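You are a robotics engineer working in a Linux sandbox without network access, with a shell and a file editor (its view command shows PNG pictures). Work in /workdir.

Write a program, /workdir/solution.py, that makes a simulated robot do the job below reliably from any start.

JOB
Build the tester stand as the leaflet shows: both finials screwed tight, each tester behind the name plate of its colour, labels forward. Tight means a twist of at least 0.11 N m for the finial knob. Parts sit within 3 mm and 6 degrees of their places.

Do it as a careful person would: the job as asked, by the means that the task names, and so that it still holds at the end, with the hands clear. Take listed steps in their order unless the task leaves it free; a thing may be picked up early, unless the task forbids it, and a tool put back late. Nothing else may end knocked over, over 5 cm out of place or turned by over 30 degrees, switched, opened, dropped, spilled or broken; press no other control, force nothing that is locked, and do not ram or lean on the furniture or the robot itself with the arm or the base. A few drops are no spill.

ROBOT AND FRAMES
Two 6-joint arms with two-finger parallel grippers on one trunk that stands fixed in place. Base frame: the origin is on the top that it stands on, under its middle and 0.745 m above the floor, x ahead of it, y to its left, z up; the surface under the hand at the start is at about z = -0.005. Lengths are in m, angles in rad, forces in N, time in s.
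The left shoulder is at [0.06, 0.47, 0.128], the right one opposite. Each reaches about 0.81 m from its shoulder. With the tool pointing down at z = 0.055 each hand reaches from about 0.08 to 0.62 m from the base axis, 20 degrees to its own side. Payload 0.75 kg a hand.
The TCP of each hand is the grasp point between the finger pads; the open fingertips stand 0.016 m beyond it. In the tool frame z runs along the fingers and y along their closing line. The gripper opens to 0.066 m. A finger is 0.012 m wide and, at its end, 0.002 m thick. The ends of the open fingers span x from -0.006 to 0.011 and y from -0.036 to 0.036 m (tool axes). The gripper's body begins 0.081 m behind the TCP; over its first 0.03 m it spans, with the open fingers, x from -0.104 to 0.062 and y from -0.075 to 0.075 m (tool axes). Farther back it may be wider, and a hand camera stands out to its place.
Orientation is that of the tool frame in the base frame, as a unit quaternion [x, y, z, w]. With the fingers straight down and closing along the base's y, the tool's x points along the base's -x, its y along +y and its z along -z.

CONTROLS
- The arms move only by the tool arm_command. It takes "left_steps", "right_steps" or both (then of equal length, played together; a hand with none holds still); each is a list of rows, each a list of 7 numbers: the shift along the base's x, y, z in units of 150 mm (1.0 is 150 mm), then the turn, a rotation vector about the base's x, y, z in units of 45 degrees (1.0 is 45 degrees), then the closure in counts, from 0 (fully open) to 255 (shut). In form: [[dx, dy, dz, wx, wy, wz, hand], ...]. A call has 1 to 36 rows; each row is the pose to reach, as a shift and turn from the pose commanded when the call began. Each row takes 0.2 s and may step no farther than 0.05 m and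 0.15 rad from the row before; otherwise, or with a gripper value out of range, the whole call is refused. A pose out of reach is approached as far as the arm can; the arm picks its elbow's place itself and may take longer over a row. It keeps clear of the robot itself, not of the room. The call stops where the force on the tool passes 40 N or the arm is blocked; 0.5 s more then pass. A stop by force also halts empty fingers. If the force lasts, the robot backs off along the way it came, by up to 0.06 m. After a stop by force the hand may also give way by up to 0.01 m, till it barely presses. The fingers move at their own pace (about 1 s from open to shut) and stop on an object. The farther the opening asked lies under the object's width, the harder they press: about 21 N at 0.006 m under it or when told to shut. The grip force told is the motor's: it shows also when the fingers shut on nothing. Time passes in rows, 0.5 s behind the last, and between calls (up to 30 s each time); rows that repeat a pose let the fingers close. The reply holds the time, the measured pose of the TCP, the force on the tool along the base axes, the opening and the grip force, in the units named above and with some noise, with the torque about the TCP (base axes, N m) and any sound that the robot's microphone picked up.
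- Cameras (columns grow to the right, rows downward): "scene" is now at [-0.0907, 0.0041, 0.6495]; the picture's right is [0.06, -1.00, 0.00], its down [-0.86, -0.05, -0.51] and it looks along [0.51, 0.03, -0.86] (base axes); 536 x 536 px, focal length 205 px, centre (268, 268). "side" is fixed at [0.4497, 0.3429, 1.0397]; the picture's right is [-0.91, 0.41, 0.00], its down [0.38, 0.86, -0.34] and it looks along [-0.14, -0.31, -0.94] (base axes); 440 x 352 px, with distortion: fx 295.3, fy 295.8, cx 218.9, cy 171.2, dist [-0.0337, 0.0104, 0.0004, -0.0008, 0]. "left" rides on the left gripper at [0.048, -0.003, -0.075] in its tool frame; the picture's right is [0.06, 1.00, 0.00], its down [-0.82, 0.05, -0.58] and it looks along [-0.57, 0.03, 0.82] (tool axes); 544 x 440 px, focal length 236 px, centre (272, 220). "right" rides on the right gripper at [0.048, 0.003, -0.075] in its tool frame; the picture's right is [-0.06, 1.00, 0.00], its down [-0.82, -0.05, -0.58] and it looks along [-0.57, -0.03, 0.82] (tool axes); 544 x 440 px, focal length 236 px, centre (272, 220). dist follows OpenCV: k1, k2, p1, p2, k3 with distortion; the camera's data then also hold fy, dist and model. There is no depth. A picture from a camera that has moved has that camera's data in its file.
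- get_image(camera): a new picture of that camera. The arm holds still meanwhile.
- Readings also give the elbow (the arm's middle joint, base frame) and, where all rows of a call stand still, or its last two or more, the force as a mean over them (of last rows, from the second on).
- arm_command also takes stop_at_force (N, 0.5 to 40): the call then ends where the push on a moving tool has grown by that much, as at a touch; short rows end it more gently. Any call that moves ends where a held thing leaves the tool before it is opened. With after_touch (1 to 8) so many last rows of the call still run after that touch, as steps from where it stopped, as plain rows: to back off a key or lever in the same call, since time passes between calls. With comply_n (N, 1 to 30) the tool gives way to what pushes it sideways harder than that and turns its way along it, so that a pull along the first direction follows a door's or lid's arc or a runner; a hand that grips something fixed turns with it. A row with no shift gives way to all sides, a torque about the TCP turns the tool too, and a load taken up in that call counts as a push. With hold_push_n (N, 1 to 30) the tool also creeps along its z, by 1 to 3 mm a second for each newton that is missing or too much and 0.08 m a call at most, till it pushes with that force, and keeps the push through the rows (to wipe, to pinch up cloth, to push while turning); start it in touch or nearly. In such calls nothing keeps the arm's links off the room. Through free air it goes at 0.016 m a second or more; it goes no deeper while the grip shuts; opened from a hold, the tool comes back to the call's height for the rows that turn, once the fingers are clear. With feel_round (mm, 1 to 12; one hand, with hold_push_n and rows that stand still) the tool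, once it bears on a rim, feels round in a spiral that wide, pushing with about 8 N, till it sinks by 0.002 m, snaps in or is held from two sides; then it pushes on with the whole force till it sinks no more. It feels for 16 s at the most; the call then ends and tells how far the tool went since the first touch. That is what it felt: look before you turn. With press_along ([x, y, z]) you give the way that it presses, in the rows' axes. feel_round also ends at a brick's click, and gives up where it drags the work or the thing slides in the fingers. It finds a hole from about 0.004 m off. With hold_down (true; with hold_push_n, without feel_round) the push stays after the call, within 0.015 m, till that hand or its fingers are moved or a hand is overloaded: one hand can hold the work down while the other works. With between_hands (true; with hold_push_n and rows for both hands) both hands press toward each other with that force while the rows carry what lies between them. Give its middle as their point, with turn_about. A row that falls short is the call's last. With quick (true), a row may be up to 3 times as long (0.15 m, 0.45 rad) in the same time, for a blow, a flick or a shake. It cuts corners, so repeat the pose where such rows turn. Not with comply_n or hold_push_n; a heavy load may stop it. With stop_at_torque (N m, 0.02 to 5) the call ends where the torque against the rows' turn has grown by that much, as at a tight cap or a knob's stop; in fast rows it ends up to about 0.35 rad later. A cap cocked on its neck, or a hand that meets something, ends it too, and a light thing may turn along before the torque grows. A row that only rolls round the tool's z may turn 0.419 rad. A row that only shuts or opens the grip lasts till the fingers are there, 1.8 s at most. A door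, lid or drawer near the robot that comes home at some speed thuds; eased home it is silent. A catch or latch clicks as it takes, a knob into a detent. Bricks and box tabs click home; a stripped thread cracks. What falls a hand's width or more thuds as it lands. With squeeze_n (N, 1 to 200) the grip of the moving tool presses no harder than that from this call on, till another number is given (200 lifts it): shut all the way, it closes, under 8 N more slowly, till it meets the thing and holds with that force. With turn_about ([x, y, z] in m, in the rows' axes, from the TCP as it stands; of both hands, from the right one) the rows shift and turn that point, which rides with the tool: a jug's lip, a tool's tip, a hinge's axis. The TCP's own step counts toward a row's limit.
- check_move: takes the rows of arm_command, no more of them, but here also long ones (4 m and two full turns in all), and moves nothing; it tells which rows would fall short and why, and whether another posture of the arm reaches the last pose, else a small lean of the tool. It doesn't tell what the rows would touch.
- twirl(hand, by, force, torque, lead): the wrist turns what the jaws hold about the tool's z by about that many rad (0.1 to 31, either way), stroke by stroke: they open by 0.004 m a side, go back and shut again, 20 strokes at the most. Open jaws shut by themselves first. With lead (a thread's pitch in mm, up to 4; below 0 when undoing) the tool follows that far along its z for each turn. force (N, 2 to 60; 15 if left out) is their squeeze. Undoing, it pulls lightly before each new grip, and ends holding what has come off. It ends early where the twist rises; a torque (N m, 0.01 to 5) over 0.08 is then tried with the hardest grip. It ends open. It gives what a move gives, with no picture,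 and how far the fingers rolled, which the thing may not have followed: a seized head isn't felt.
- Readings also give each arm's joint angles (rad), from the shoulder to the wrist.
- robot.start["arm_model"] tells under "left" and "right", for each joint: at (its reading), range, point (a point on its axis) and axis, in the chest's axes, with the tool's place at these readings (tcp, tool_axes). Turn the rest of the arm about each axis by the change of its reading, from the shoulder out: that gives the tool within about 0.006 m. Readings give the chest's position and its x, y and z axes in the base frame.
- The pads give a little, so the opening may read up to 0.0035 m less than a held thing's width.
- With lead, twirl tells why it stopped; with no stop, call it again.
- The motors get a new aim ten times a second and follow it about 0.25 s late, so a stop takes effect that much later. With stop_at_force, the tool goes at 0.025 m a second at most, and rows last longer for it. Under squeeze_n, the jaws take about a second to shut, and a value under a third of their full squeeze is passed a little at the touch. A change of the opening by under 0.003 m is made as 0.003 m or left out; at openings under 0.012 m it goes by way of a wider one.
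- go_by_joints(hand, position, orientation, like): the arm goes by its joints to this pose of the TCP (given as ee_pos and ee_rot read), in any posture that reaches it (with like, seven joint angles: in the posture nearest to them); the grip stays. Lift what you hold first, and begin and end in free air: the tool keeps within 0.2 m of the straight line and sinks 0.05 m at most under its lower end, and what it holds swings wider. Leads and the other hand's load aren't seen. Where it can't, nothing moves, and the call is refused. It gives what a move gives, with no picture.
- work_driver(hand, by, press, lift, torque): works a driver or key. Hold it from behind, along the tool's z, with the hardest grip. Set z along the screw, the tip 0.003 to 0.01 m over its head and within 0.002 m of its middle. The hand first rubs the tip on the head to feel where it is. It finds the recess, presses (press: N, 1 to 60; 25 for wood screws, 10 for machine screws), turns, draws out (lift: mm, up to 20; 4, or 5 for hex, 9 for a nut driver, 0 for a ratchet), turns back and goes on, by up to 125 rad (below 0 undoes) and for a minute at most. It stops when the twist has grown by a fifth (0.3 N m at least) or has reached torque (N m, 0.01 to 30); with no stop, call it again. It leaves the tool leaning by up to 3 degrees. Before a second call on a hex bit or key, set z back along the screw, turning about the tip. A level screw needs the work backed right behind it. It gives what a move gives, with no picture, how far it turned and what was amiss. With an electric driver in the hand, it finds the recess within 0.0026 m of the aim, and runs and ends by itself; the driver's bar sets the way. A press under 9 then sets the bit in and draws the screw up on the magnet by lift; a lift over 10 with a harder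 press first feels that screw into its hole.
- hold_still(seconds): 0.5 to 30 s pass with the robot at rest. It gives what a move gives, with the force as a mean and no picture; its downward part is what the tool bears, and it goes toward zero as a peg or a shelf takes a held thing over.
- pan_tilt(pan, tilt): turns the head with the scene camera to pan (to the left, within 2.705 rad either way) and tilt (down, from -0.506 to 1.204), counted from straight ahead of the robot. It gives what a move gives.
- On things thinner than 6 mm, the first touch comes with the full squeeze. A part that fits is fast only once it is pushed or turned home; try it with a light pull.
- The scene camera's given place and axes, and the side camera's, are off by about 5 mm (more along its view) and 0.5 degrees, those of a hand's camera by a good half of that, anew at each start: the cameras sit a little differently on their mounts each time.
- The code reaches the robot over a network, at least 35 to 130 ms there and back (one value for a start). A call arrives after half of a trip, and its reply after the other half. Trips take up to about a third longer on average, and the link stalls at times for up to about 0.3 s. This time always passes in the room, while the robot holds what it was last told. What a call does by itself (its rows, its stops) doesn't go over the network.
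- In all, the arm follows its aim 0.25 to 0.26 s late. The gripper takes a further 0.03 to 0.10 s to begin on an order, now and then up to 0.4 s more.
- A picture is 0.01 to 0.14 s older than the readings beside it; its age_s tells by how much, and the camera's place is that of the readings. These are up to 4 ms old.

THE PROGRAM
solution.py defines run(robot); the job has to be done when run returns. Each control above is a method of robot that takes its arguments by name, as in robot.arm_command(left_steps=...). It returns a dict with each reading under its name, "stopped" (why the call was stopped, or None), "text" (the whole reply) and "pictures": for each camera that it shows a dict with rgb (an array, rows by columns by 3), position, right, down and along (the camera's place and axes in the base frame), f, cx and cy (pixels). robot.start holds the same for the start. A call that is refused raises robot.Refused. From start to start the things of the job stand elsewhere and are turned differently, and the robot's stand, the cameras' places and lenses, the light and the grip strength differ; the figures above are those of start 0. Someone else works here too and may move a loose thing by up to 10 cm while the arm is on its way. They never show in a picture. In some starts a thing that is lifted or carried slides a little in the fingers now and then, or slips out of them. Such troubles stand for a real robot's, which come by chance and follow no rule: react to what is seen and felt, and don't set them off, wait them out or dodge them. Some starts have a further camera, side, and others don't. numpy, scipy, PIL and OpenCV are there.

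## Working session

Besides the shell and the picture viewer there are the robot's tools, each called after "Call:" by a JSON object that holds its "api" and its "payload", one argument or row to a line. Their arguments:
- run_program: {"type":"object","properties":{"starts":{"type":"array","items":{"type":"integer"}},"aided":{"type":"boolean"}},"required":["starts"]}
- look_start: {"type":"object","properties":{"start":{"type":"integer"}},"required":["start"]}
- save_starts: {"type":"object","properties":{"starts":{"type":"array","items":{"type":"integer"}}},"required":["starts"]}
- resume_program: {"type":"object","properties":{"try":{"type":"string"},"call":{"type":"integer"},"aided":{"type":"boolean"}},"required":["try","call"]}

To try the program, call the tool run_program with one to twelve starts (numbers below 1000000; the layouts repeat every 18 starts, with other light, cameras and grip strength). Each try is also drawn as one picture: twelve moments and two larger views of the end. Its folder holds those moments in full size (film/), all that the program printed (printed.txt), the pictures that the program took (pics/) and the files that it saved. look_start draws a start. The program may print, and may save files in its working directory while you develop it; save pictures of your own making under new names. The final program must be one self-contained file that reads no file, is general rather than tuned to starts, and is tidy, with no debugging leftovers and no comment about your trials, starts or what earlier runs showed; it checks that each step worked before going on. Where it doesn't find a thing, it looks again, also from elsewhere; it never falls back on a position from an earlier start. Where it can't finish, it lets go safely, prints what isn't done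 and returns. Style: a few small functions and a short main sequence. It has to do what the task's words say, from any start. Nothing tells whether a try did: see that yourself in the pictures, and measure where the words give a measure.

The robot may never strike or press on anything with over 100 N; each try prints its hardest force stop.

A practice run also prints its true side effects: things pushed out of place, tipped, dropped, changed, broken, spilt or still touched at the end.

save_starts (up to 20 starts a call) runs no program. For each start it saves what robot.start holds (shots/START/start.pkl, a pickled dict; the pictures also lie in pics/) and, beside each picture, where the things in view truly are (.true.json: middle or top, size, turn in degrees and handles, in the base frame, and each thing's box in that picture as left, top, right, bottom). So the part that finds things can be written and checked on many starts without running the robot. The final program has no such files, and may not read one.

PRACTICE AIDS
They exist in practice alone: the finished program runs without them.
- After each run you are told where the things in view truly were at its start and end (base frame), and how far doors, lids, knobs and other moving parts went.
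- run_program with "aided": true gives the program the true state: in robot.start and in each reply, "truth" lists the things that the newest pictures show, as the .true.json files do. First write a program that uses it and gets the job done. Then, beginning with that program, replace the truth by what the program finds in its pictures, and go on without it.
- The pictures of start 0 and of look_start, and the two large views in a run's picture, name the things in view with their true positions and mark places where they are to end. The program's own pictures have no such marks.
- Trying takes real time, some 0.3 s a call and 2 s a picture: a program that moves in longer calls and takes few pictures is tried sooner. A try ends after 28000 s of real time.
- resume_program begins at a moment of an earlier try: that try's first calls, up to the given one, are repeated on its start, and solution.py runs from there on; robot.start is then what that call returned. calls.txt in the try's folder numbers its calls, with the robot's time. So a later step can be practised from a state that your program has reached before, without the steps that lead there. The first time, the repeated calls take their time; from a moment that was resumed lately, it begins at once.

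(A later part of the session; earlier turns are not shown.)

```bash
cd /workdir && ls && wc -l src/*.py dev.py smoke.py tools.py resume.py
```

```text
__pycache__
build.sh
cal1.pkl
dev.py
ed.py
kin.py
lay.py
lg.sh
lib0.py
meas.py
meas2.py
meas3.py
meas4.py
meas5.py
meas6.py
mont.py
montage.py
o1.txt
o2.txt
pics
resume.py
runs
shots
smoke.py
solution.py
src
src_v1
start0
t1.py
t10.py
t11.py
t12.py
t13.py
t14.py
t15.py
t16.py
t2.py
t3.py
t4.py
t5.py
t6.py
t7.py
t8.py
t9.py
tools.py
twirl.txt
v
x_ctl.py
x_noise.py
x_noise2.py
x_screw.py
  162 src/a_geometry.py
   46 src/b_parts.py
  173 src/c_vision.py
   61 src/d_kinematics.py
  202 src/e_arm.py
  101 src/f_cell.py
  150 src/g_finding.py
  121 src/h_survey.py
  148 src/i_planning.py
  274 src/j_handling.py
   42 src/z_main.py
   82 dev.py
   51 smoke.py
  115 tools.py
   35 resume.py
 1763 total
```

```bash
cd /workdir && cat src/a_geometry.py src/b_parts.py
```

```text
"""Builds the counter tester stand of the leaflet with two arms.

Lengths are in mm and poses are 4 x 4 matrices in the base frame. Things are located by fitting
their outlines to the pictures; the arms are calibrated in the same way against the plinth.
"""
from collections import namedtuple
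from contextlib import suppress
from itertools import product

import cv2
import numpy as np
from numpy.linalg import inv, norm
from scipy.optimize import least_squares
from scipy.spatial import ConvexHull
from scipy.spatial.distance import cdist
from scipy.spatial.transform import Rotation

RNG = np.random.default_rng(0)
DEG = np.pi / 180


class Trouble(Exception):
    """A step did not work out."""


# ---------------------------------------------------------------- poses

def twist(v):
    """The pose with the shift v[:3] and the rotation vector v[3:]."""
    pose = np.eye(4)
    pose[:3, :3] = cv2.Rodrigues(np.array(v[3:], float))[0]
    pose[:3, 3] = v[:3]
    return pose


def untwist(pose):
    return np.r_[pose[:3, 3], Rotation.from_matrix(pose[:3, :3]).as_rotvec()]


def shift(x=0., y=0., z=0.):
    return twist([x, y, z, 0, 0, 0])


def turn(x=0., y=0., z=0.):
    """A turn about one axis, in degrees."""
    return twist([0, 0, 0, x * DEG, y * DEG, z * DEG])


def apply(pose, points):
    return np.asarray(points) @ pose[:3, :3].T + pose[:3, 3]


def difference(to, start):
    """Shift and rotation vector from one pose to another, in base axes."""
    return np.r_[to[:3, 3] - start[:3, 3], untwist(to @ inv(start))[3:]]


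def moved(pose, by):
    """The pose after a shift and a turn about its own origin, in base axes."""
    result = twist(by) @ pose
    result[:3, 3] = pose[:3, 3] + by[:3]
    return result


def heading(pose):
    return np.arctan2(pose[1, 0], pose[0, 0]) / DEG


def level(pose, height):
    """The pose stood upright at this height."""
    return shift(*pose[:2, 3], height) @ turn(z=heading(pose))


def is_upright(pose):
    return pose[2, 2] > 0.95


def unit(v):
    return v / (norm(v, axis=-1, keepdims=True) + 1e-12)


def spread(mm, degrees):
    """How far a pose may be off along and about its three axes."""
    return np.r_[np.broadcast_to(mm, 3), np.broadcast_to(degrees, 3) * DEG] + 1e-5


# ---------------------------------------------------------------- shapes

def box(x, y, z):
    """Corners of a box; each side is given as a range or as a size about zero."""
    return np.array(list(product(*[s if np.ndim(s) else (-s / 2, s / 2) for s in (x, y, z)])), float)


def circle(x, y, z, radius, count=24):
    a = np.arange(count) * 2 * np.pi / count
    return np.c_[x + radius * np.cos(a), y + radius * np.sin(a), np.full(count, z)]


def rectangle(x, y, z, length, width):
    return np.array([(-1, -1, 0), (1, -1, 0), (1, 1, 0), (-1, 1, 0)]) * [length / 2, width / 2, 0] + [x, y, z]


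def lathe(*profile):
    return np.vstack([circle(0, 0, z, radius) for radius, z in profile])


def dark_patch(loop, normal=(0, 0, 1)):
    """Edges of a dark patch on a face; the loop runs anticlockwise as seen from outside."""
    return [(a, b, normal, normal) for a, b in zip(loop, np.roll(loop, -1, axis=0))]


class Shape:
    """Convex pieces, marks on them and inner points (`core`) at which the thing's colour shows.

    An edge is two ends and the normals of its two faces.
    """

    def __init__(self, pieces, core=None, marks=(), sunk=0.):
        edges, self.planes, self.core, self.sunk = [], [], core, sunk
        for points in pieces:
            hull = ConvexHull(points)
            self.planes.append(np.unique(hull.equations.round(4), axis=0))
            normals = hull.equations[:, :3]
            for (face, corner), other in np.ndenumerate(hull.neighbors):
                if face < other and normals[face] @ normals[other] < 0.9999:
                    a, b = points[np.delete(hull.simplices[face], corner)]
                    edges.append((a, b, normals[face], normals[other]))
        self.edges = np.array(edges + list(marks), float)
        self.is_mark = np.arange(len(self.edges)) >= len(edges)
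        self.is_sharp = (self.edges[:, 2] * self.edges[:, 3]).sum(1) < 0.3
        points = np.vstack([*pieces] + [np.linspace(a, b, 2 + int(norm(b - a) / 4)) for a, b, *_ in edges])
        self.points = points[np.unique(points // 5, axis=0, return_index=True)[1]]
        self.middle = (points.min(0) + points.max(0)) / 2
        self.radius = norm(points - self.middle, axis=1).max()

    def distance(self, points):
        """Distance of points from the shape (less than the true one off a corner), negative inside."""
        return np.min([(points @ p[:, :3].T + p[:, 3]).max(1) for p in self.planes], axis=0)

    def hides(self, eye, points, swell):
        """Which points the shape, swollen by so much, hides from the eye."""
        hidden = np.zeros(len(points), bool)
        rays = points - eye
        along = np.clip(rays @ (self.middle - eye) / (rays * rays).sum(1), 0, 1)
        near = norm(eye + rays * along[:, None] - self.middle, axis=1) < self.radius + swell
        for planes in self.planes if near.any() else ():
            rate = rays[near] @ planes[:, :3].T + 1e-9
            meet = (swell - planes[:, :3] @ eye - planes[:, 3]) / rate
            enter, leave = np.where(rate < 0, meet, 0).max(1), np.where(rate > 0, meet, 1).min(1)
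            hidden[near] |= enter < leave
        return hidden



def clearance(solids, others, enough):
    """The least gap between two lists of (shape, pose), or `enough` if it is wider."""
    for (a, at), (b, bt) in product(solids, others):
        if norm(at[:3, :3] @ a.middle + at[:3, 3] - bt[:3, :3] @ b.middle - bt[:3, 3]) < a.radius + b.radius + enough:
            pose = inv(bt) @ at
            if b.distance(apply(pose, [a.middle]))[0] < a.radius + enough:
                enough = min(enough, b.distance(apply(pose, a.points)).min(), a.distance(apply(inv(pose), b.points)).min())
    return enough


# ---------------------------------------------------------------- the parts and the robot's body
# A part's origin is the middle of its foot; its x runs to the right and its front faces -y.

CHAMFER = 1.25


def openings(z, wells, rectangles):
    loops = [circle(x, y, z - CHAMFER, 15.6) for x, y in wells]
    loops += [rectangle(x, y, z - CHAMFER, *size) for x, y, *size in rectangles]
    return [edge for loop in loops for edge in dark_patch(loop)]


PLINTH = Shape([box(260, 176, (0, 32))], sunk=CHAMFER, marks=openings(
    32, [(x, -37) for x in (-75, 0, 75)],
    [(x, -72, 41.1, 3.5) for x in (-75, 0, 75)] + [(x, 70, 18.4, 22.4) for x in (-112, 112)] + [(0, 25, 190.8, 56.8)]))
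RISER = Shape([box(190, 56, (0, 36))], box(100, 20, (10, 30)), sunk=CHAMFER, marks=openings(
    36, [(x, 8) for x in (-64, 0, 64)], [(x, -19.5, 41.1, 3.5) for x in (-64, 64)]))
POST = Shape([box(18, 22, (0, 189)), lathe((2, 189), (2, 197))], box(8, 12, (90, 170)), marks=[
    edge for side in (turn(y=90), turn(z=180) @ turn(y=90))
    for edge in dark_patch(apply(side, rectangle(-152.5, 0, 9, 73, 4)), side[:3, 2])])
POST_HEAD = Shape([box(18, 22, (177, 189)), lathe((2, 189), (2, 197))])
HEADER = Shape([box(214, 3, (0, 72))], box(190, 0, (20, 66)))
PLATE = Shape([box(40, 3, (0, 28))], box(33, 0, (14, 25)))
FINIAL = Shape([lathe((11.9, 0), (11.9, 13), (10.25, 16.2), (6.5, 19), (2, 20))], circle(0, 0, 10, 6, 6),
               marks=dark_patch(circle(0, 0, 0, 3, 12)[::-1], (0, 0, -1)))
TESTER = Shape([lathe((15, 0), (15, 60.5), (8, 66)), lathe((9, 66), (9, 77)), lathe((5.9, 77), (5.9, 88))],
               box(14, 14, (12, 56)))
CUP = Shape([lathe((15, 0), (15, 54.5)), lathe((10, 54.5), (10, 94))], box(12, 12, (8, 25)))
ROUND = (FINIAL, TESTER, CUP)
LABEL_SPAN = 68  # degrees from the middle of a tester's label to its edges
MATS = {"left": Shape([box(239, 271, (0, 14))]), "right": Shape([box(238, 260, (0, 14))])}
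LEAFLET = Shape([apply(turn(x=-30), box(420, 2, (0, 297)))])
TABLE = Shape([box(1216, 792, (-2, 0))])
WALLS = Shape([box((615, 700), 900, (0, 900)), box((-700, -630), 900, (0, 900)), box(1400, (400, 500), (0, 900))])
UNEXPLORED = Shape([box((120, 620), (-400, 400), (0, 200)), box((300, 620), (-560, 0), (0, 200)), box((530, 800), 900, (0, 280))])
POLE = Shape([lathe((50, -20), (50, 55)), np.vstack([circle(15, 0, 40, 28), circle(-110, 0, 650, 28)])])

FINGER = Shape([np.array([(7.7, 0, 16), (7.7, 2, 16), (-3.5, 0, 12), (-3.5, 2, 12), (13, 0, -10), (-10, 0, -12), (-22, 5, -58),
                          (-24, 24, -54), (22, 8, -67), (27, 31, -52), *box(44, (8, 28), (-81, -80))])])
PALM = Shape([box(48, 150, (-104, -81)), box((-104, -20), 46, (-138, -88)), box((20, 62), 26, (-102, -68)),
              box(56, 68, (-215, -100))])
LOWER_LINK = Shape([box((-320, 25), 64, 56)])
UPPER_LINK = Shape([np.vstack([lathe((28, 100), (28, 320)), box((40, 85), 90, (275, 325))])])
ARM_BASE = Shape([box((-200, 104), 208, (-20, 20)), lathe((90, 20), (90, 90), (60, 160))])
```

```bash
cd /workdir && cat src/c_vision.py src/d_kinematics.py
```

```text
# ---------------------------------------------------------------- pictures

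PIXEL_ERROR, MODEL_ERROR = 0.4, 0.3


class View:
    """A picture with its camera's pose and the parts of the robot that may be in the way."""

    def __init__(self, picture, pose, screens=()):
        self.pose, self.screens = pose, list(screens)
        self.focal, self.centre = picture["f"], np.array([picture["cx"], picture["cy"]]) - 0.5
        self.rgb = cv2.GaussianBlur(np.asarray(picture["rgb"], np.float32), (0, 0), 0.7)
        self.size = np.array(self.rgb.shape[1::-1])
        self.tone = np.log(self.rgb + 40)
        dx, dy = (cv2.Sobel(self.tone, -1, *order) / 8 for order in ((1, 0), (0, 1)))
        doubled = np.dstack([(dx * dx - dy * dy).sum(2), (2 * dx * dy).sum(2)])
        doubled /= (dx * dx + dy * dy).sum(2, keepdims=True) + 0.035 ** 2
        self.edge_fields = {blur: cv2.GaussianBlur(doubled, (0, 0), blur) for blur in (0.7, 1.5, 3, 5)}

    def correct(self, pose):
        self.screens = [(shape, pose @ inv(self.pose) @ at) for shape, at in self.screens]
        self.pose = pose

    def project(self, points):
        local = (points - self.pose[:3, 3]) @ self.pose[:3, :3]
        return local[..., :2] / np.maximum(local[..., 2:], 1e-3) * self.focal + self.centre

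    def sees(self, points, screens):
        """Which points lie in the picture and behind none of the (shape, pose) screens."""
        pixels = self.project(points)
        seen = ((pixels > 3) & (pixels < self.size - 4)).all(1)
        for shape, pose in self.screens + list(screens):
            back = inv(pose)
            seen[seen] = ~shape.hides(apply(back, self.pose[:3, 3]), apply(back, points[seen]), 1.0)
        return seen

    def colours(self, points):
        """Hue, saturation and brightness at rows of points."""
        return cv2.split(cv2.cvtColor(sample(self.rgb, self.project(points)) / self.arm.white, cv2.COLOR_RGB2HSV))

    def likeness(self, points, hue):
        """How well each row of points shows this hue, or black if it is None."""
        h, s, v = self.colours(points)
        if hue is None:
            return np.clip((0.4 - v) / 0.15, 0, 1).mean(1)
        return (np.clip(s / 0.3, 0, 1) * np.exp(-(((h - hue + 180) % 360 - 180) / 30) ** 4)).mean(1)


def sample(image, pixels):
    return cv2.remap(image, pixels.astype(np.float32), None, cv2.INTER_LINEAR)


class Outline:
    """Points along the edges that a view shows of a shape, and how a twist in `frame` moves them."""

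    def __init__(self, view, shape, pose, frame=None, screens=None, most=500):
        eye = apply(inv(pose), view.pose[:3, 3])
        a, b, one, other = shape.edges.transpose(1, 0, 2)
        facing = np.array([(unit(eye - a) * normal).sum(1) for normal in (one, other)])
        shown = (facing.prod(0) < 0) | (facing.min(0) > 0.2 * shape.is_mark) & (shape.is_mark | shape.is_sharp)
        a, along = a[shown], (b - a)[shown]
        ends = np.r_[0, np.cumsum(norm(unit(a - eye) - unit(a + along - eye), axis=1) * view.focal + 1e-6)]
        places = np.interp(np.arange(1, ends[-1], max(2.5, ends[-1] / most)), ends, np.arange(len(ends)))
        edge = places.astype(int)
        points = a[edge] + along[edge] * (places - edge)[:, None]
        seen = ~shape.hides(eye, points, -0.2 - shape.sunk)
        if screens is not None:
            seen &= view.sees(apply(pose, points), screens)
        points, edge = points[seen], edge[seen]
        self.view, self.is_mark = view, shape.is_mark[shown][edge]
        self.points = apply(pose, points)
        self.pixels = view.project(self.points)
        self.tangent = unit(view.project(apply(pose, points + 0.01 * unit(along[edge]))) - self.pixels)
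        self.normal = self.tangent[:, ::-1] * [-1, 1]
        if frame is not None:
            local = apply(inv(frame), self.points)
            self.motion = np.array([view.project(apply(frame @ twist(step), local)) - self.pixels
                                    for step in np.eye(6) * 1e-5]) / 1e-5

    def agreement(self, pixels, blur):
        """For each set of pixels, how many of the points lie there on an edge of their direction."""
        x, y = self.normal.T
        field = sample(self.view.edge_fields[blur], pixels)
        return field.reshape(len(pixels), -1) @ np.c_[x * x - y * y, 2 * x * y].ravel().astype(np.float32)

    def measure(self, reach):
        """Per point: its motion across the edge and the offset of the picture's edge, in units of
        their error, and a weight. Errors along an outline are alike, so it counts for few points."""
        steps = np.arange(-reach - 0.5, reach + 0.6, 0.25)
        line = self.pixels[:, None] + self.normal[:, None] * steps[:, None]
        profile = sum(sample(self.view.tone, line + k * self.tangent[:, None]) for k in (-1, 0, 1)) / 3
        level = np.exp(profile)
        rise = (level[:, 4:] - level[:, :-4]) / level.mean(1, keepdims=True)
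        strength = norm(rise, axis=2) * (~self.is_mark[:, None] | (rise.sum(2) > 0))
        steps = steps[2:-2]
        peak = (strength * np.exp(-0.5 * (steps / reach) ** 2)).argmax(1)
        top = strength[np.arange(len(peak)), peak]
        crest = np.maximum(strength - 0.6 * top[:, None], 1e-9) * (abs(steps - steps[peak, None]) < 1.3)
        weight = top ** 2 / (top ** 2 + 0.05 ** 2) * (abs(steps[peak]) < reach) * min(1, 20 / len(peak))
        error = np.hypot(PIXEL_ERROR, MODEL_ERROR * self.view.focal / norm(self.points - self.view.pose[:3, 3], axis=1))
        return ((self.motion * self.normal).sum(2) / error).T, crest @ steps / crest.sum(1) / error, weight


class Fit:
    """The pose near a guess at which a shape's edges match the views.

    `slack` tells how far the guess may be off, along and about the axes of `frame`. `quality`
    is the share of the visible edges that the pictures bear out.
    """

    def __init__(self, shape, guess, views, slack, screens=(), frame=None):
        self.shape, self.guess, self.views, self.slack, self.screens = shape, guess, views, slack, screens
        self.frame = guess if frame is None else frame
        self.offset, self.information = np.zeros(6), np.zeros((6, 6))
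        self.move(0)
        if self.count:
            self.search()
        for reach in (3, 2, 2):
            if self.count:
                self.refine(reach)
        self.quality = sum(o.agreement(o.pixels[None], 0.7)[0] for o in self.outlines) / (self.count + 10)

    def move(self, by):
        self.offset = self.offset + by
        frame = self.frame @ twist(self.offset)
        self.pose = frame @ inv(self.frame) @ self.guess
        outlines = [Outline(view, self.shape, self.pose, frame, self.screens) for view in self.views]
        self.outlines = [outline for outline in outlines if len(outline.pixels)]
        self.count = sum(len(outline.pixels) for outline in self.outlines)

    def search(self):
        """Narrows a cloud of random twists down on ever less blurred edges."""
        blur = max(np.median(norm(o.motion.T * self.slack, axis=(0, 2))) for o in self.outlines) / 2
        mean, scatter = np.zeros(6), np.eye(6)
        for level in [b for b in (5, 5, 3, 3, 1.5) if b < blur] + [1.5, 0.7]:
            cloud = mean + RNG.normal(size=(1500 if level > 2 else 400, 6)) @ np.linalg.cholesky(scatter).T
            score = sum(o.agreement(o.pixels + np.tensordot(cloud * self.slack, o.motion, 1), level)
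                        for o in self.outlines)
            best = cloud[np.argsort(-score * np.exp(-0.01 * (cloud ** 2).sum(1)))[:25]]
            mean, scatter = best[:8].mean(0), 1.5 * np.cov(best.T) + 1e-6 * np.eye(6)
        self.move(mean * self.slack)

    def refine(self, reach):
        motion, offset, weight = map(np.concatenate, zip(*[o.measure(reach) for o in self.outlines]))
        step = np.zeros(6)
        for _ in range(5):
            trust = weight / (1 + ((offset - motion @ step) / (0.6 * reach)) ** 2)
            self.information = motion.T @ (motion * trust[:, None])
            step = np.linalg.solve(self.information + np.diag(self.slack ** -2.),
                                   motion.T @ (offset * trust) - self.offset / self.slack ** 2)
        self.move(step)



def grid(reach, step):
    """Level shifts out to a reach along x and y."""
    return np.array(list(product(*[np.arange(-far, far + 1, step) for far in np.broadcast_to(reach, 2)], [0.])))


def sweep(shape, poses, shifts, views, blur, most, screens=(), hues=()):
    """How well the views' edges bear out each pose (rows) after each shift (columns)."""
    middles = np.mean([apply(pose, shape.middle) for pose in poses], axis=0) + shifts
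    shown = [(view, view.sees(middles, screens)) for view in views]
    shown = sorted(shown, key=lambda entry: -entry[1].mean() / norm(entry[0].pose[:3, 3] - middles.mean(0)))[:6]
    scores = np.zeros((len(poses), len(shifts)))
    for (view, seen), (score, pose) in product(shown, zip(scores, poses)):
        if seen.any():
            outline = Outline(view, shape, shift(*shifts[seen].mean(0)) @ pose, most=most)
            pixels = view.project(outline.points + (shifts[seen] - shifts[seen].mean(0))[:, None])
            colour = np.prod([0.2 + view.likeness(apply(pose, shape.core) + shifts[seen, None], hue) for hue in hues], axis=0)
            score[seen] += colour * outline.agreement(pixels, blur) / len(outline.points)
    return scores / (1 + sum(seen for _, seen in shown))

# ---------------------------------------------------------------- kinematics

UPPER_ARM, FOREARM, HAND_LENGTH = (59.6, 0., 300.), 300., 199.7
JOINT_RANGE = np.array([[-3.05, -1.81, 0.04, -3.05, 0.2, -3.05], [3.05, 1.22, 3.1, 3.05, 2.19, 3.05]])
# Usual sizes of an arm's errors: joint zeros, sag, base place, link lengths, camera mount.
ERROR_SIZES = np.r_[0.03, 0.015, 0.02, [0.05] * 3, [2e-5] * 4, [3.] * 3, [1.] * 2, spread(3, 0.3)]


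def pointing(azimuth, tilt, roll=0.):
    """A tool that points down, tilted towards an azimuth. Unrolled, its camera looks that way."""
    return turn(z=azimuth) @ turn(y=180 - tilt) @ turn(z=roll)


class Linkage:
    """An arm's geometry: as its motors read it, and with its calibrated errors."""

    def __init__(self, shoulder):
        self.shoulder = np.array(shoulder, float)
        self.errors = np.zeros(len(ERROR_SIZES))

    def chain(self, q, longer=(0, 0)):
        """Frames of the shoulder, elbow, forearm, wrist and tool."""
        shoulder = shift(*self.shoulder) @ turn(z=q[0] / DEG) @ turn(y=q[1] / DEG)
        elbow = shoulder @ twist([*np.add(UPPER_ARM, [0, 0, longer[0]]), 0, q[2] - np.pi / 2, 0])
        forearm = elbow @ twist([FOREARM + longer[1], 0, 0, q[3], 0, 0])
        wrist = forearm @ turn(y=q[4] / DEG + 90)
        return shoulder, elbow, forearm, wrist, wrist @ twist([0, 0, HAND_LENGTH, 0, 0, q[5]])

    def read_pose(self, q):
        return self.chain(q)[-1]

    def read_joints(self, pose):
        """The joint angles that read as this pose, elbow up; out of reach, the arm is stretched."""
        x, y, z = apply(pose, [0, 0, -HAND_LENGTH]) - self.shoulder
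        upper, span = norm(UPPER_ARM), norm([x, y, z])
        crank = np.arctan2(UPPER_ARM[0], UPPER_ARM[2])
        at_shoulder = np.arccos(np.clip((upper ** 2 + span ** 2 - FOREARM ** 2) / (2 * upper * span), -1, 1))
        bend = np.arccos(np.clip((span ** 2 - upper ** 2 - FOREARM ** 2) / (2 * upper * FOREARM), -1, 1))
        q = [np.arctan2(y, x), np.arctan2(np.hypot(x, y), z) - at_shoulder - crank, bend + crank]
        r = turn(y=90 - (q[1] + q[2]) / DEG) @ turn(z=-q[0] / DEG) @ pose
        return np.r_[q, np.arctan2(r[1, 2], -r[2, 2]), np.arccos(np.clip(r[0, 2], -1, 1)), np.arctan2(r[0, 1], -r[0, 0])]

    def true_pose(self, q):
        zeros, sag, base, longer, _ = np.split(self.errors, [6, 10, 13, 15])
        *joints, tool = self.chain(q)
        arms = [(joint[:2, axis], tool[:2, 3] - joint[:2, 3]) for joint, axis in zip(joints, (1, 1, 0, 1))]
        levers = [axis[1] * out[0] - axis[0] * out[1] for axis, out in arms]
        return shift(*base) @ self.chain(q + zeros + np.r_[0, sag * levers, 0], longer)[-1]

    def joints_for(self, pose, rounds=3):
        """The joint readings at which the tool truly has this pose."""
        wish = pose
        for _ in range(rounds):
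            q = self.read_joints(wish) - self.errors[:6]
            wish = moved(wish, difference(pose, self.true_pose(q)))
        return self.read_joints(wish) - self.errors[:6]

    def allows(self, q, margin=0.):
        """Whether the joints are in range, with the elbow well short of straight."""
        return q[2] > 0.5 + 2 * margin and (q > JOINT_RANGE[0] + margin).all() and (q < JOINT_RANGE[1] - margin).all()
```

```bash
cd /workdir && cat src/e_arm.py src/f_cell.py
```

```text
# ---------------------------------------------------------------- an arm

OPEN = 66.
TRAVEL_GAP = 25.
FRICTION_LEAD = np.array([5, 11, 7, 1, 1.5, 4]) * 1e-3  # how far each joint trails its aim, rad
USUAL_SAG = np.array([0, -9, -7, 0, -6, 0]) * 1e-3  # how far the aims lie off to bear the arm's weight
UP = np.array([0., 0., 1.])
CLEAR_SIGHT = np.array([-0.33, 0, 0.94])  # the camera's ray that passes the fingertips, tool axes


def camera_pose(picture):
    axes = Rotation.from_matrix(np.c_[picture["right"], picture["down"], picture["along"]])
    return twist(np.r_[np.multiply(picture["position"], 1000), axes.as_rotvec()])


def hand_solids(tool, width):
    return [(FINGER, tool @ np.diag([1, side, 1, 1]) @ shift(y=width / 2)) for side in (1, -1)] + [(PALM, tool)]


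class Arm:
    """Moves an arm by its true poses, making up for the give and friction of its joints."""

    def __init__(self, cell, side, sign):
        self.cell, self.side, self.sign = cell, side, sign
        self.links = Linkage((60, 470 * sign, 128))
        self.home = self.links.read_joints(shift(290, 420 * sign, 300) @ pointing(0, 5))
        self.mount = inv(self.reading) @ camera_pose(cell.readings["pictures"][side])
        self.aim, self.sag, self.lead = self.q + USUAL_SAG, USUAL_SAG, np.zeros(6)
        self.opening, self.load, self.grip = OPEN, None, None
        self.white = np.full(3, 180, np.float32)

    @property
    def reading(self):
        place, quaternion = (self.cell.readings[self.side + name] for name in ("_ee_pos", "_ee_rot"))
        return twist(np.r_[np.multiply(place, 1000), Rotation.from_quat(quaternion).as_rotvec()])

    @property
    def q(self):
        return self.links.read_joints(self.reading)

    @property
    def pose(self):
        return self.links.true_pose(self.q)

    @property
    def width(self):
        return 1000 * self.cell.readings[self.side + "_gripper_width"]

    @property
    def other(self):
        return self.cell.arms[self.sign > 0]

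    def camera(self, q):
        return self.links.true_pose(q) @ self.mount @ twist(self.links.errors[-6:])

    def bearing(self, point):
        x, y, _ = point - self.links.shoulder
        return np.arctan2(y, x) / DEG

    def solids(self, q, width=None):
        """The fingers, the palm, the links and what the hand holds."""
        tool = self.links.true_pose(q)
        held = [(self.load.shape, tool @ self.grip)] if self.load else []
        upper, _, lower, *_ = self.links.chain(q + self.links.errors[:6])
        return hand_solids(tool, width or self.width) + [(LOWER_LINK, lower), (UPPER_LINK, upper)] + held

    def between(self, a, b, step):
        """Joint angles from a to b, at most `step` apart for the tool."""
        move = difference(self.links.read_pose(b), self.links.read_pose(a))
        count = int(np.ceil(max(norm(move[:3]) / step, norm(move[3:]) / 0.14, abs(b - a).max() / 0.2)))
        stops = np.linspace(a, b, count + 1)
        return [b] if count < 2 else [q for pair in zip(stops, stops[1:]) for q in self.between(*pair, step)]

    def follow(self, path, step=40, rest=2):
        """Goes through a list of joint angles, then stands still for `rest` rows."""
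        aims, last = [self.aim], self.q
        for q in path:
            moving = abs(q - last) > 2e-3
            self.lead, last = np.where(moving, FRICTION_LEAD * np.sign(q - last), self.lead), np.where(moving, q, last)
            aims += self.between(aims[-1], q + self.lead + self.sag, step)
        self.command(aims[1:] + aims[-1:] * rest)

    def command(self, aims, **options):
        """Sends joint angles as rows. Tells whether a rising torque ended them; any other stop is a trouble."""
        for chunk in np.array_split(aims, 1 + (len(aims) - 1) // 36):
            start = self.links.read_pose(self.aim)
            moves = [difference(self.links.read_pose(q), start) / np.repeat([150, 45 * DEG], 3) for q in chunk]
            rows = [move.tolist() + [round(255 * (1 - self.opening / OPEN))] for move in moves]
            reply = self.cell.call("arm_command", **{self.side + "_steps": rows}, **options)
            self.aim, stop = chunk[-1], reply["stopped"] or "out of reach" * ("out of reach" in reply["text"])
            if stop:
                self.aim, self.lead = self.q, np.zeros(6)
                if "torque" in stop:
                    return True
                raise Trouble(f"the {self.side} arm did not get there ({stop})")
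        return False

    def set_fingers(self, opening):
        self.opening = opening
        self.command([self.aim] * 6)

    def roll(self, to, **options):
        """Turns the last joint alone."""
        angles = np.linspace(self.aim[5], to, 2 + int(abs(to - self.aim[5]) / 0.14))[1:]
        return self.command([np.r_[self.aim[:5], angle] for angle in angles], **options)

    def trim(self):
        """Measures the sag; the arm has to be in free air."""
        self.sag = self.aim - self.lead - self.q

    def slide(self, pose, step=15, rest=2):
        """Moves the tool in a straight line."""
        start = self.pose
        move = difference(pose, start)
        shares = np.linspace(0, 1, 2 + int(norm(move[:3]) / step))[1:]
        self.follow([self.links.joints_for(moved(start, move * share)) for share in shares], rest=rest)

    def approach(self, pose, point=(0, 0, 0), way=UP, within=0.6):
        """Comes down along `way` in ever shorter steps, till a point of the tool is where the pose puts it.

        The large joints stick when they reverse, so small misses are made up by leaning the tool.
        """
        pivot, wrist = pose @ shift(*point), [0, 0, -HAND_LENGTH]
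        for wanted in (30, 17, 9, 4, 1.5, 0.5, 0, 0, 0):
            self.trim()
            miss = difference(self.pose @ shift(*point), pivot)
            left = miss[2] / way[2]
            if left < 1.3 and norm(miss[:2]) < within and abs(miss[5]) < 0.7 * within * DEG:
                return
            if wanted < 2 or left > wanted + 3:
                x, y, _ = apply(self.pose, wrist) - apply(pose, wrist) - way * max(left, 0)
                lean = np.array([0, 0, 0, -y, x, 0]) / (apply(pose, wrist)[2] - pivot[2, 3])
                leaning = moved(pivot, lean * (norm(lean) < 0.8 * DEG)) @ inv(shift(*point))
                self.slide(shift(*way * np.clip(left, 0, wanted) + UP * np.clip(left, -1.5, 0)) @ leaning, step=5)

    def route(self, goal):
        """A way to these joint angles that keeps clear of everything, grown from both of its ends."""
        start, others = self.q, self.cell.obstacles(self)
        ends = [(q, self.cell.gap(self.solids(q), others, TRAVEL_GAP) - 2) for q in (start, goal)]

        def is_clear(a, b):
            for q in RNG.permutation(self.between(a, b, 20)):
                needed = min(TRAVEL_GAP - attempt / 30, *[gap + 60 * norm((q - end)[:3]) for end, gap in ends])
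                if self.cell.gap(self.solids(q), others, needed) < needed:
                    return False
            return True

        outward, inward = trees = [[start]], [[goal]]
        pairs = [(outward[0], inward[0])]
        for attempt in range(450):
            for one, other in pairs:
                if is_clear(one[-1], other[-1]):
                    return one[1:] + other[::-1]
            tree, far, wild = trees[attempt % 2], trees[1 - attempt % 2], attempt >= 10
            path, pairs = tree[RNG.integers(len(tree)) if wild else -1], []
            q = path[-1] + (far[0][0] - path[-1]) * RNG.random(6) * (wild and RNG.random() < 0.3)
            hop = 45 * UP + wild * RNG.normal(size=3) * 50
            q = self.links.read_joints(shift(*hop) @ self.links.read_pose(q))
            if self.links.allows(q, 0.11) and is_clear(path[-1], q):
                tree.append(path + [q])
                nearest = min(far, key=lambda other: norm((other[-1] - q) * [3, 3, 3, 1, 1, 0.3]))
                pairs = [(outward[-1], inward[-1]), (nearest, tree[-1]) if attempt % 2 else (tree[-1], nearest)]
        raise Trouble(f"no free way for the {self.side} arm")

    def travel(self, goal):
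        stops = [self.q] + self.route(goal)
        path = stops[:1] + [q for pair in zip(stops, stops[1:]) for q in self.between(*pair, 35)]
        self.follow(path[1:-1] + [goal + (path[-2] - goal) * share for share in (0.4, 0.1, 0)], step=48)
        self.trim()

    def park(self):
        if abs(self.q - self.home).max() > 0.1:
            self.travel(self.home)

    def photograph(self):
        picture = self.cell.robot.get_image(camera=self.side)["pictures"][self.side]
        q = self.links.read_joints(camera_pose(picture) @ inv(self.mount))
        fingers = hand_solids(self.links.true_pose(q), self.width)[:2]
        view = View(picture, self.camera(q), fingers + self.other.solids(self.other.q)[:5])
        view.arm, view.q = self, q
        return view

    def look_at(self, points, distance, swing=0., tilt=0., roll=0., avoid=()):
        """A picture of some points, from a free stand near the one given that shows most of them."""
        others, points = self.cell.obstacles(self), np.atleast_2d(points)
        target, self.opening = points.mean(0), OPEN
        for attempt in range(800):
            far, side, lean, spin = [distance, swing, tilt, roll] + RNG.normal(size=4) * [4, 4, 2, 4] * attempt ** 0.5
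            tool = pointing(self.bearing(target) + side, lean, spin)
            q = self.links.joints_for(shift(*target - apply(tool, self.mount[:3, 3] + far * CLEAR_SIGHT)) @ tool, 0)
            if self.links.allows(q, 0.1):
                eye, body = self.camera(q)[:3, 3], self.solids(q, OPEN)
                sights = points + 35 * unit(eye - points)
                hidden = np.any([shape.hides(apply(inv(pose), eye), apply(inv(pose), sights), 3)
                                 for shape, pose in others if shape is not UNEXPLORED], axis=0)
                if (hidden.mean() <= attempt / 400 and self.cell.gap(body, others, TRAVEL_GAP) >= TRAVEL_GAP
                        and clearance(body, avoid, 45) >= 45):
                    self.travel(q)
                    return self.photograph()
        raise Trouble(f"the {self.side} camera cannot get a view")


# ---------------------------------------------------------------- the workplace

HUES = {"amber": 38, "pink": 335, "green": 112, "blue": 208, "purple": 260}
BRASS, WALNUT, BLACK = 43, 20, None
POCKET_DEPTH, SOCKET_DEPTH, GROOVE_DEPTH, SLOT_DEPTH, WELL_DEPTH, STUD_LENGTH = 7, 26, 73, 10, 14, 8
# A pose for a thing, so deep in its holder.
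Spot = namedtuple("Spot", "pose depth holder")


class Thing:
    """A part: where it is, and its seat, which lies `depth` deep under a point of its base."""

    def __init__(self, name, shape, hue=None, base=None, at=(0, 0, 0), depth=0):
        self.name, self.shape, self.hue = name, shape, hue
        self.base, self.at, self.depth = base, at, depth
        self.pose, self.sunk, self.holder, self.is_tight = None, 0, None, False
        self.last_known, self.failed_grips = (340, -250, 0), []

    @property
    def spot(self):
        return Spot(self.pose, self.sunk, self.holder)

    @property
    def seat(self):
        return Spot(self.base.pose @ shift(*self.at) @ shift(z=-self.depth), self.depth, self.base)

    @property
    def is_done(self):
        if self.holder is not self.base or not self.sunk:
            return False
        off = inv(self.seat.pose) @ self.pose
        return norm(off[:2, 3]) < 8 and {TESTER: abs(heading(off)) < 3.5, FINIAL: self.is_tight}.get(self.shape, True)


class Cell:
    """The robot and what it knows of the things before it."""

    def __init__(self, robot):
        self.robot, self.readings = robot, robot.start
        self.arms = [Arm(self, "left", 1), Arm(self, "right", -1)]
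        plinth = self.plinth = Thing("plinth", PLINTH)
        riser = self.riser = Thing("riser", RISER, WALNUT, plinth, (0, 25, 32), POCKET_DEPTH)
        self.posts = [Thing(f"{side} post", POST, BRASS, plinth, (x, 70, 32), SOCKET_DEPTH)
                      for side, x in (("left", -112), ("right", 112))]
        self.header = Thing("header card", HEADER, BLACK, plinth, (0, 70, 221 - SOCKET_DEPTH), GROOVE_DEPTH)
        self.finials = [Thing(f"finial of the {post.name}", FINIAL, BRASS, post, (0, 0, 197), STUD_LENGTH)
                        for post in self.posts]
        back, front = {"blue": -64, "purple": 64}, {"amber": -75, "pink": 0, "green": 75}
        self.plates = [Thing(f"{colour} plate", PLATE, HUES[colour], base, (x, y, z), SLOT_DEPTH)
                       for row, base, y, z in ((back, riser, -19.5, 36), (front, plinth, -72, 32))
                       for colour, x in reversed(row.items())]
        self.testers = [Thing(f"{colour} tester", TESTER, HUES[colour], base, (x, y, z), WELL_DEPTH)
                        for row, base, y, z in ((back, riser, 8, 36), (front, plinth, -37, 32))
                        for colour, x in row.items()]
        self.cup = Thing("blotter cup", CUP, BLACK, riser, (0, 8, 36), WELL_DEPTH)
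        self.things = [plinth, riser, *self.posts, self.header, *self.finials, *self.plates,
                       self.testers[0], self.cup, *self.testers[1:]]
        self.body = [(POLE, shift())] + [(ARM_BASE, shift(*arm.links.shoulder[:2])) for arm in self.arms]
        self.scenery, self.table = list(self.body), 0.

    def call(self, control, **arguments):
        try:
            self.readings = getattr(self.robot, control)(**arguments)
        except self.robot.Refused as refusal:
            raise Trouble(f"the robot refused a move ({refusal})")
        return self.readings

    def solids(self, *but):
        held = [arm.load for arm in self.arms]
        return self.scenery + [(t.shape, t.pose) for t in self.things if t.pose is not None and t not in (*but, *held)]

    def loads(self):
        return [(arm.load.shape, arm.pose @ arm.grip) for arm in self.arms if arm.load not in (None, self.plinth)]

    def obstacles(self, arm):
        return self.solids() + arm.other.solids(arm.other.q)

    def gap(self, solids, others, enough):
        lowest = min((shape.points @ pose[2, :3]).min() + pose[2, 3] for shape, pose in solids)
        return clearance(solids, others, min(enough, lowest - self.table))

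    def move(self, thing, pose):
        """Notes a thing's new pose; what it holds goes with it."""
        for other in self.things:
            if other.holder is thing:
                self.move(other, pose @ inv(thing.pose) @ other.pose)
        thing.pose = pose

    def lose(self, thing, pose):
        """Notes that a thing, last known at this pose, has to be looked for."""
        for other in self.things:
            if other.holder is thing:
                self.lose(other, other.pose)
        thing.pose, thing.sunk, thing.holder, thing.last_known = None, 0, None, (*pose[:2, 3], 20)

    def overview(self, pan=0.):
        self.call("pan_tilt", pan=pan, tilt=1.0)
        picture = self.robot.get_image(camera="scene")["pictures"]["scene"]
        return View(picture, camera_pose(picture), [solid for arm in self.arms for solid in arm.solids(arm.q)])
```

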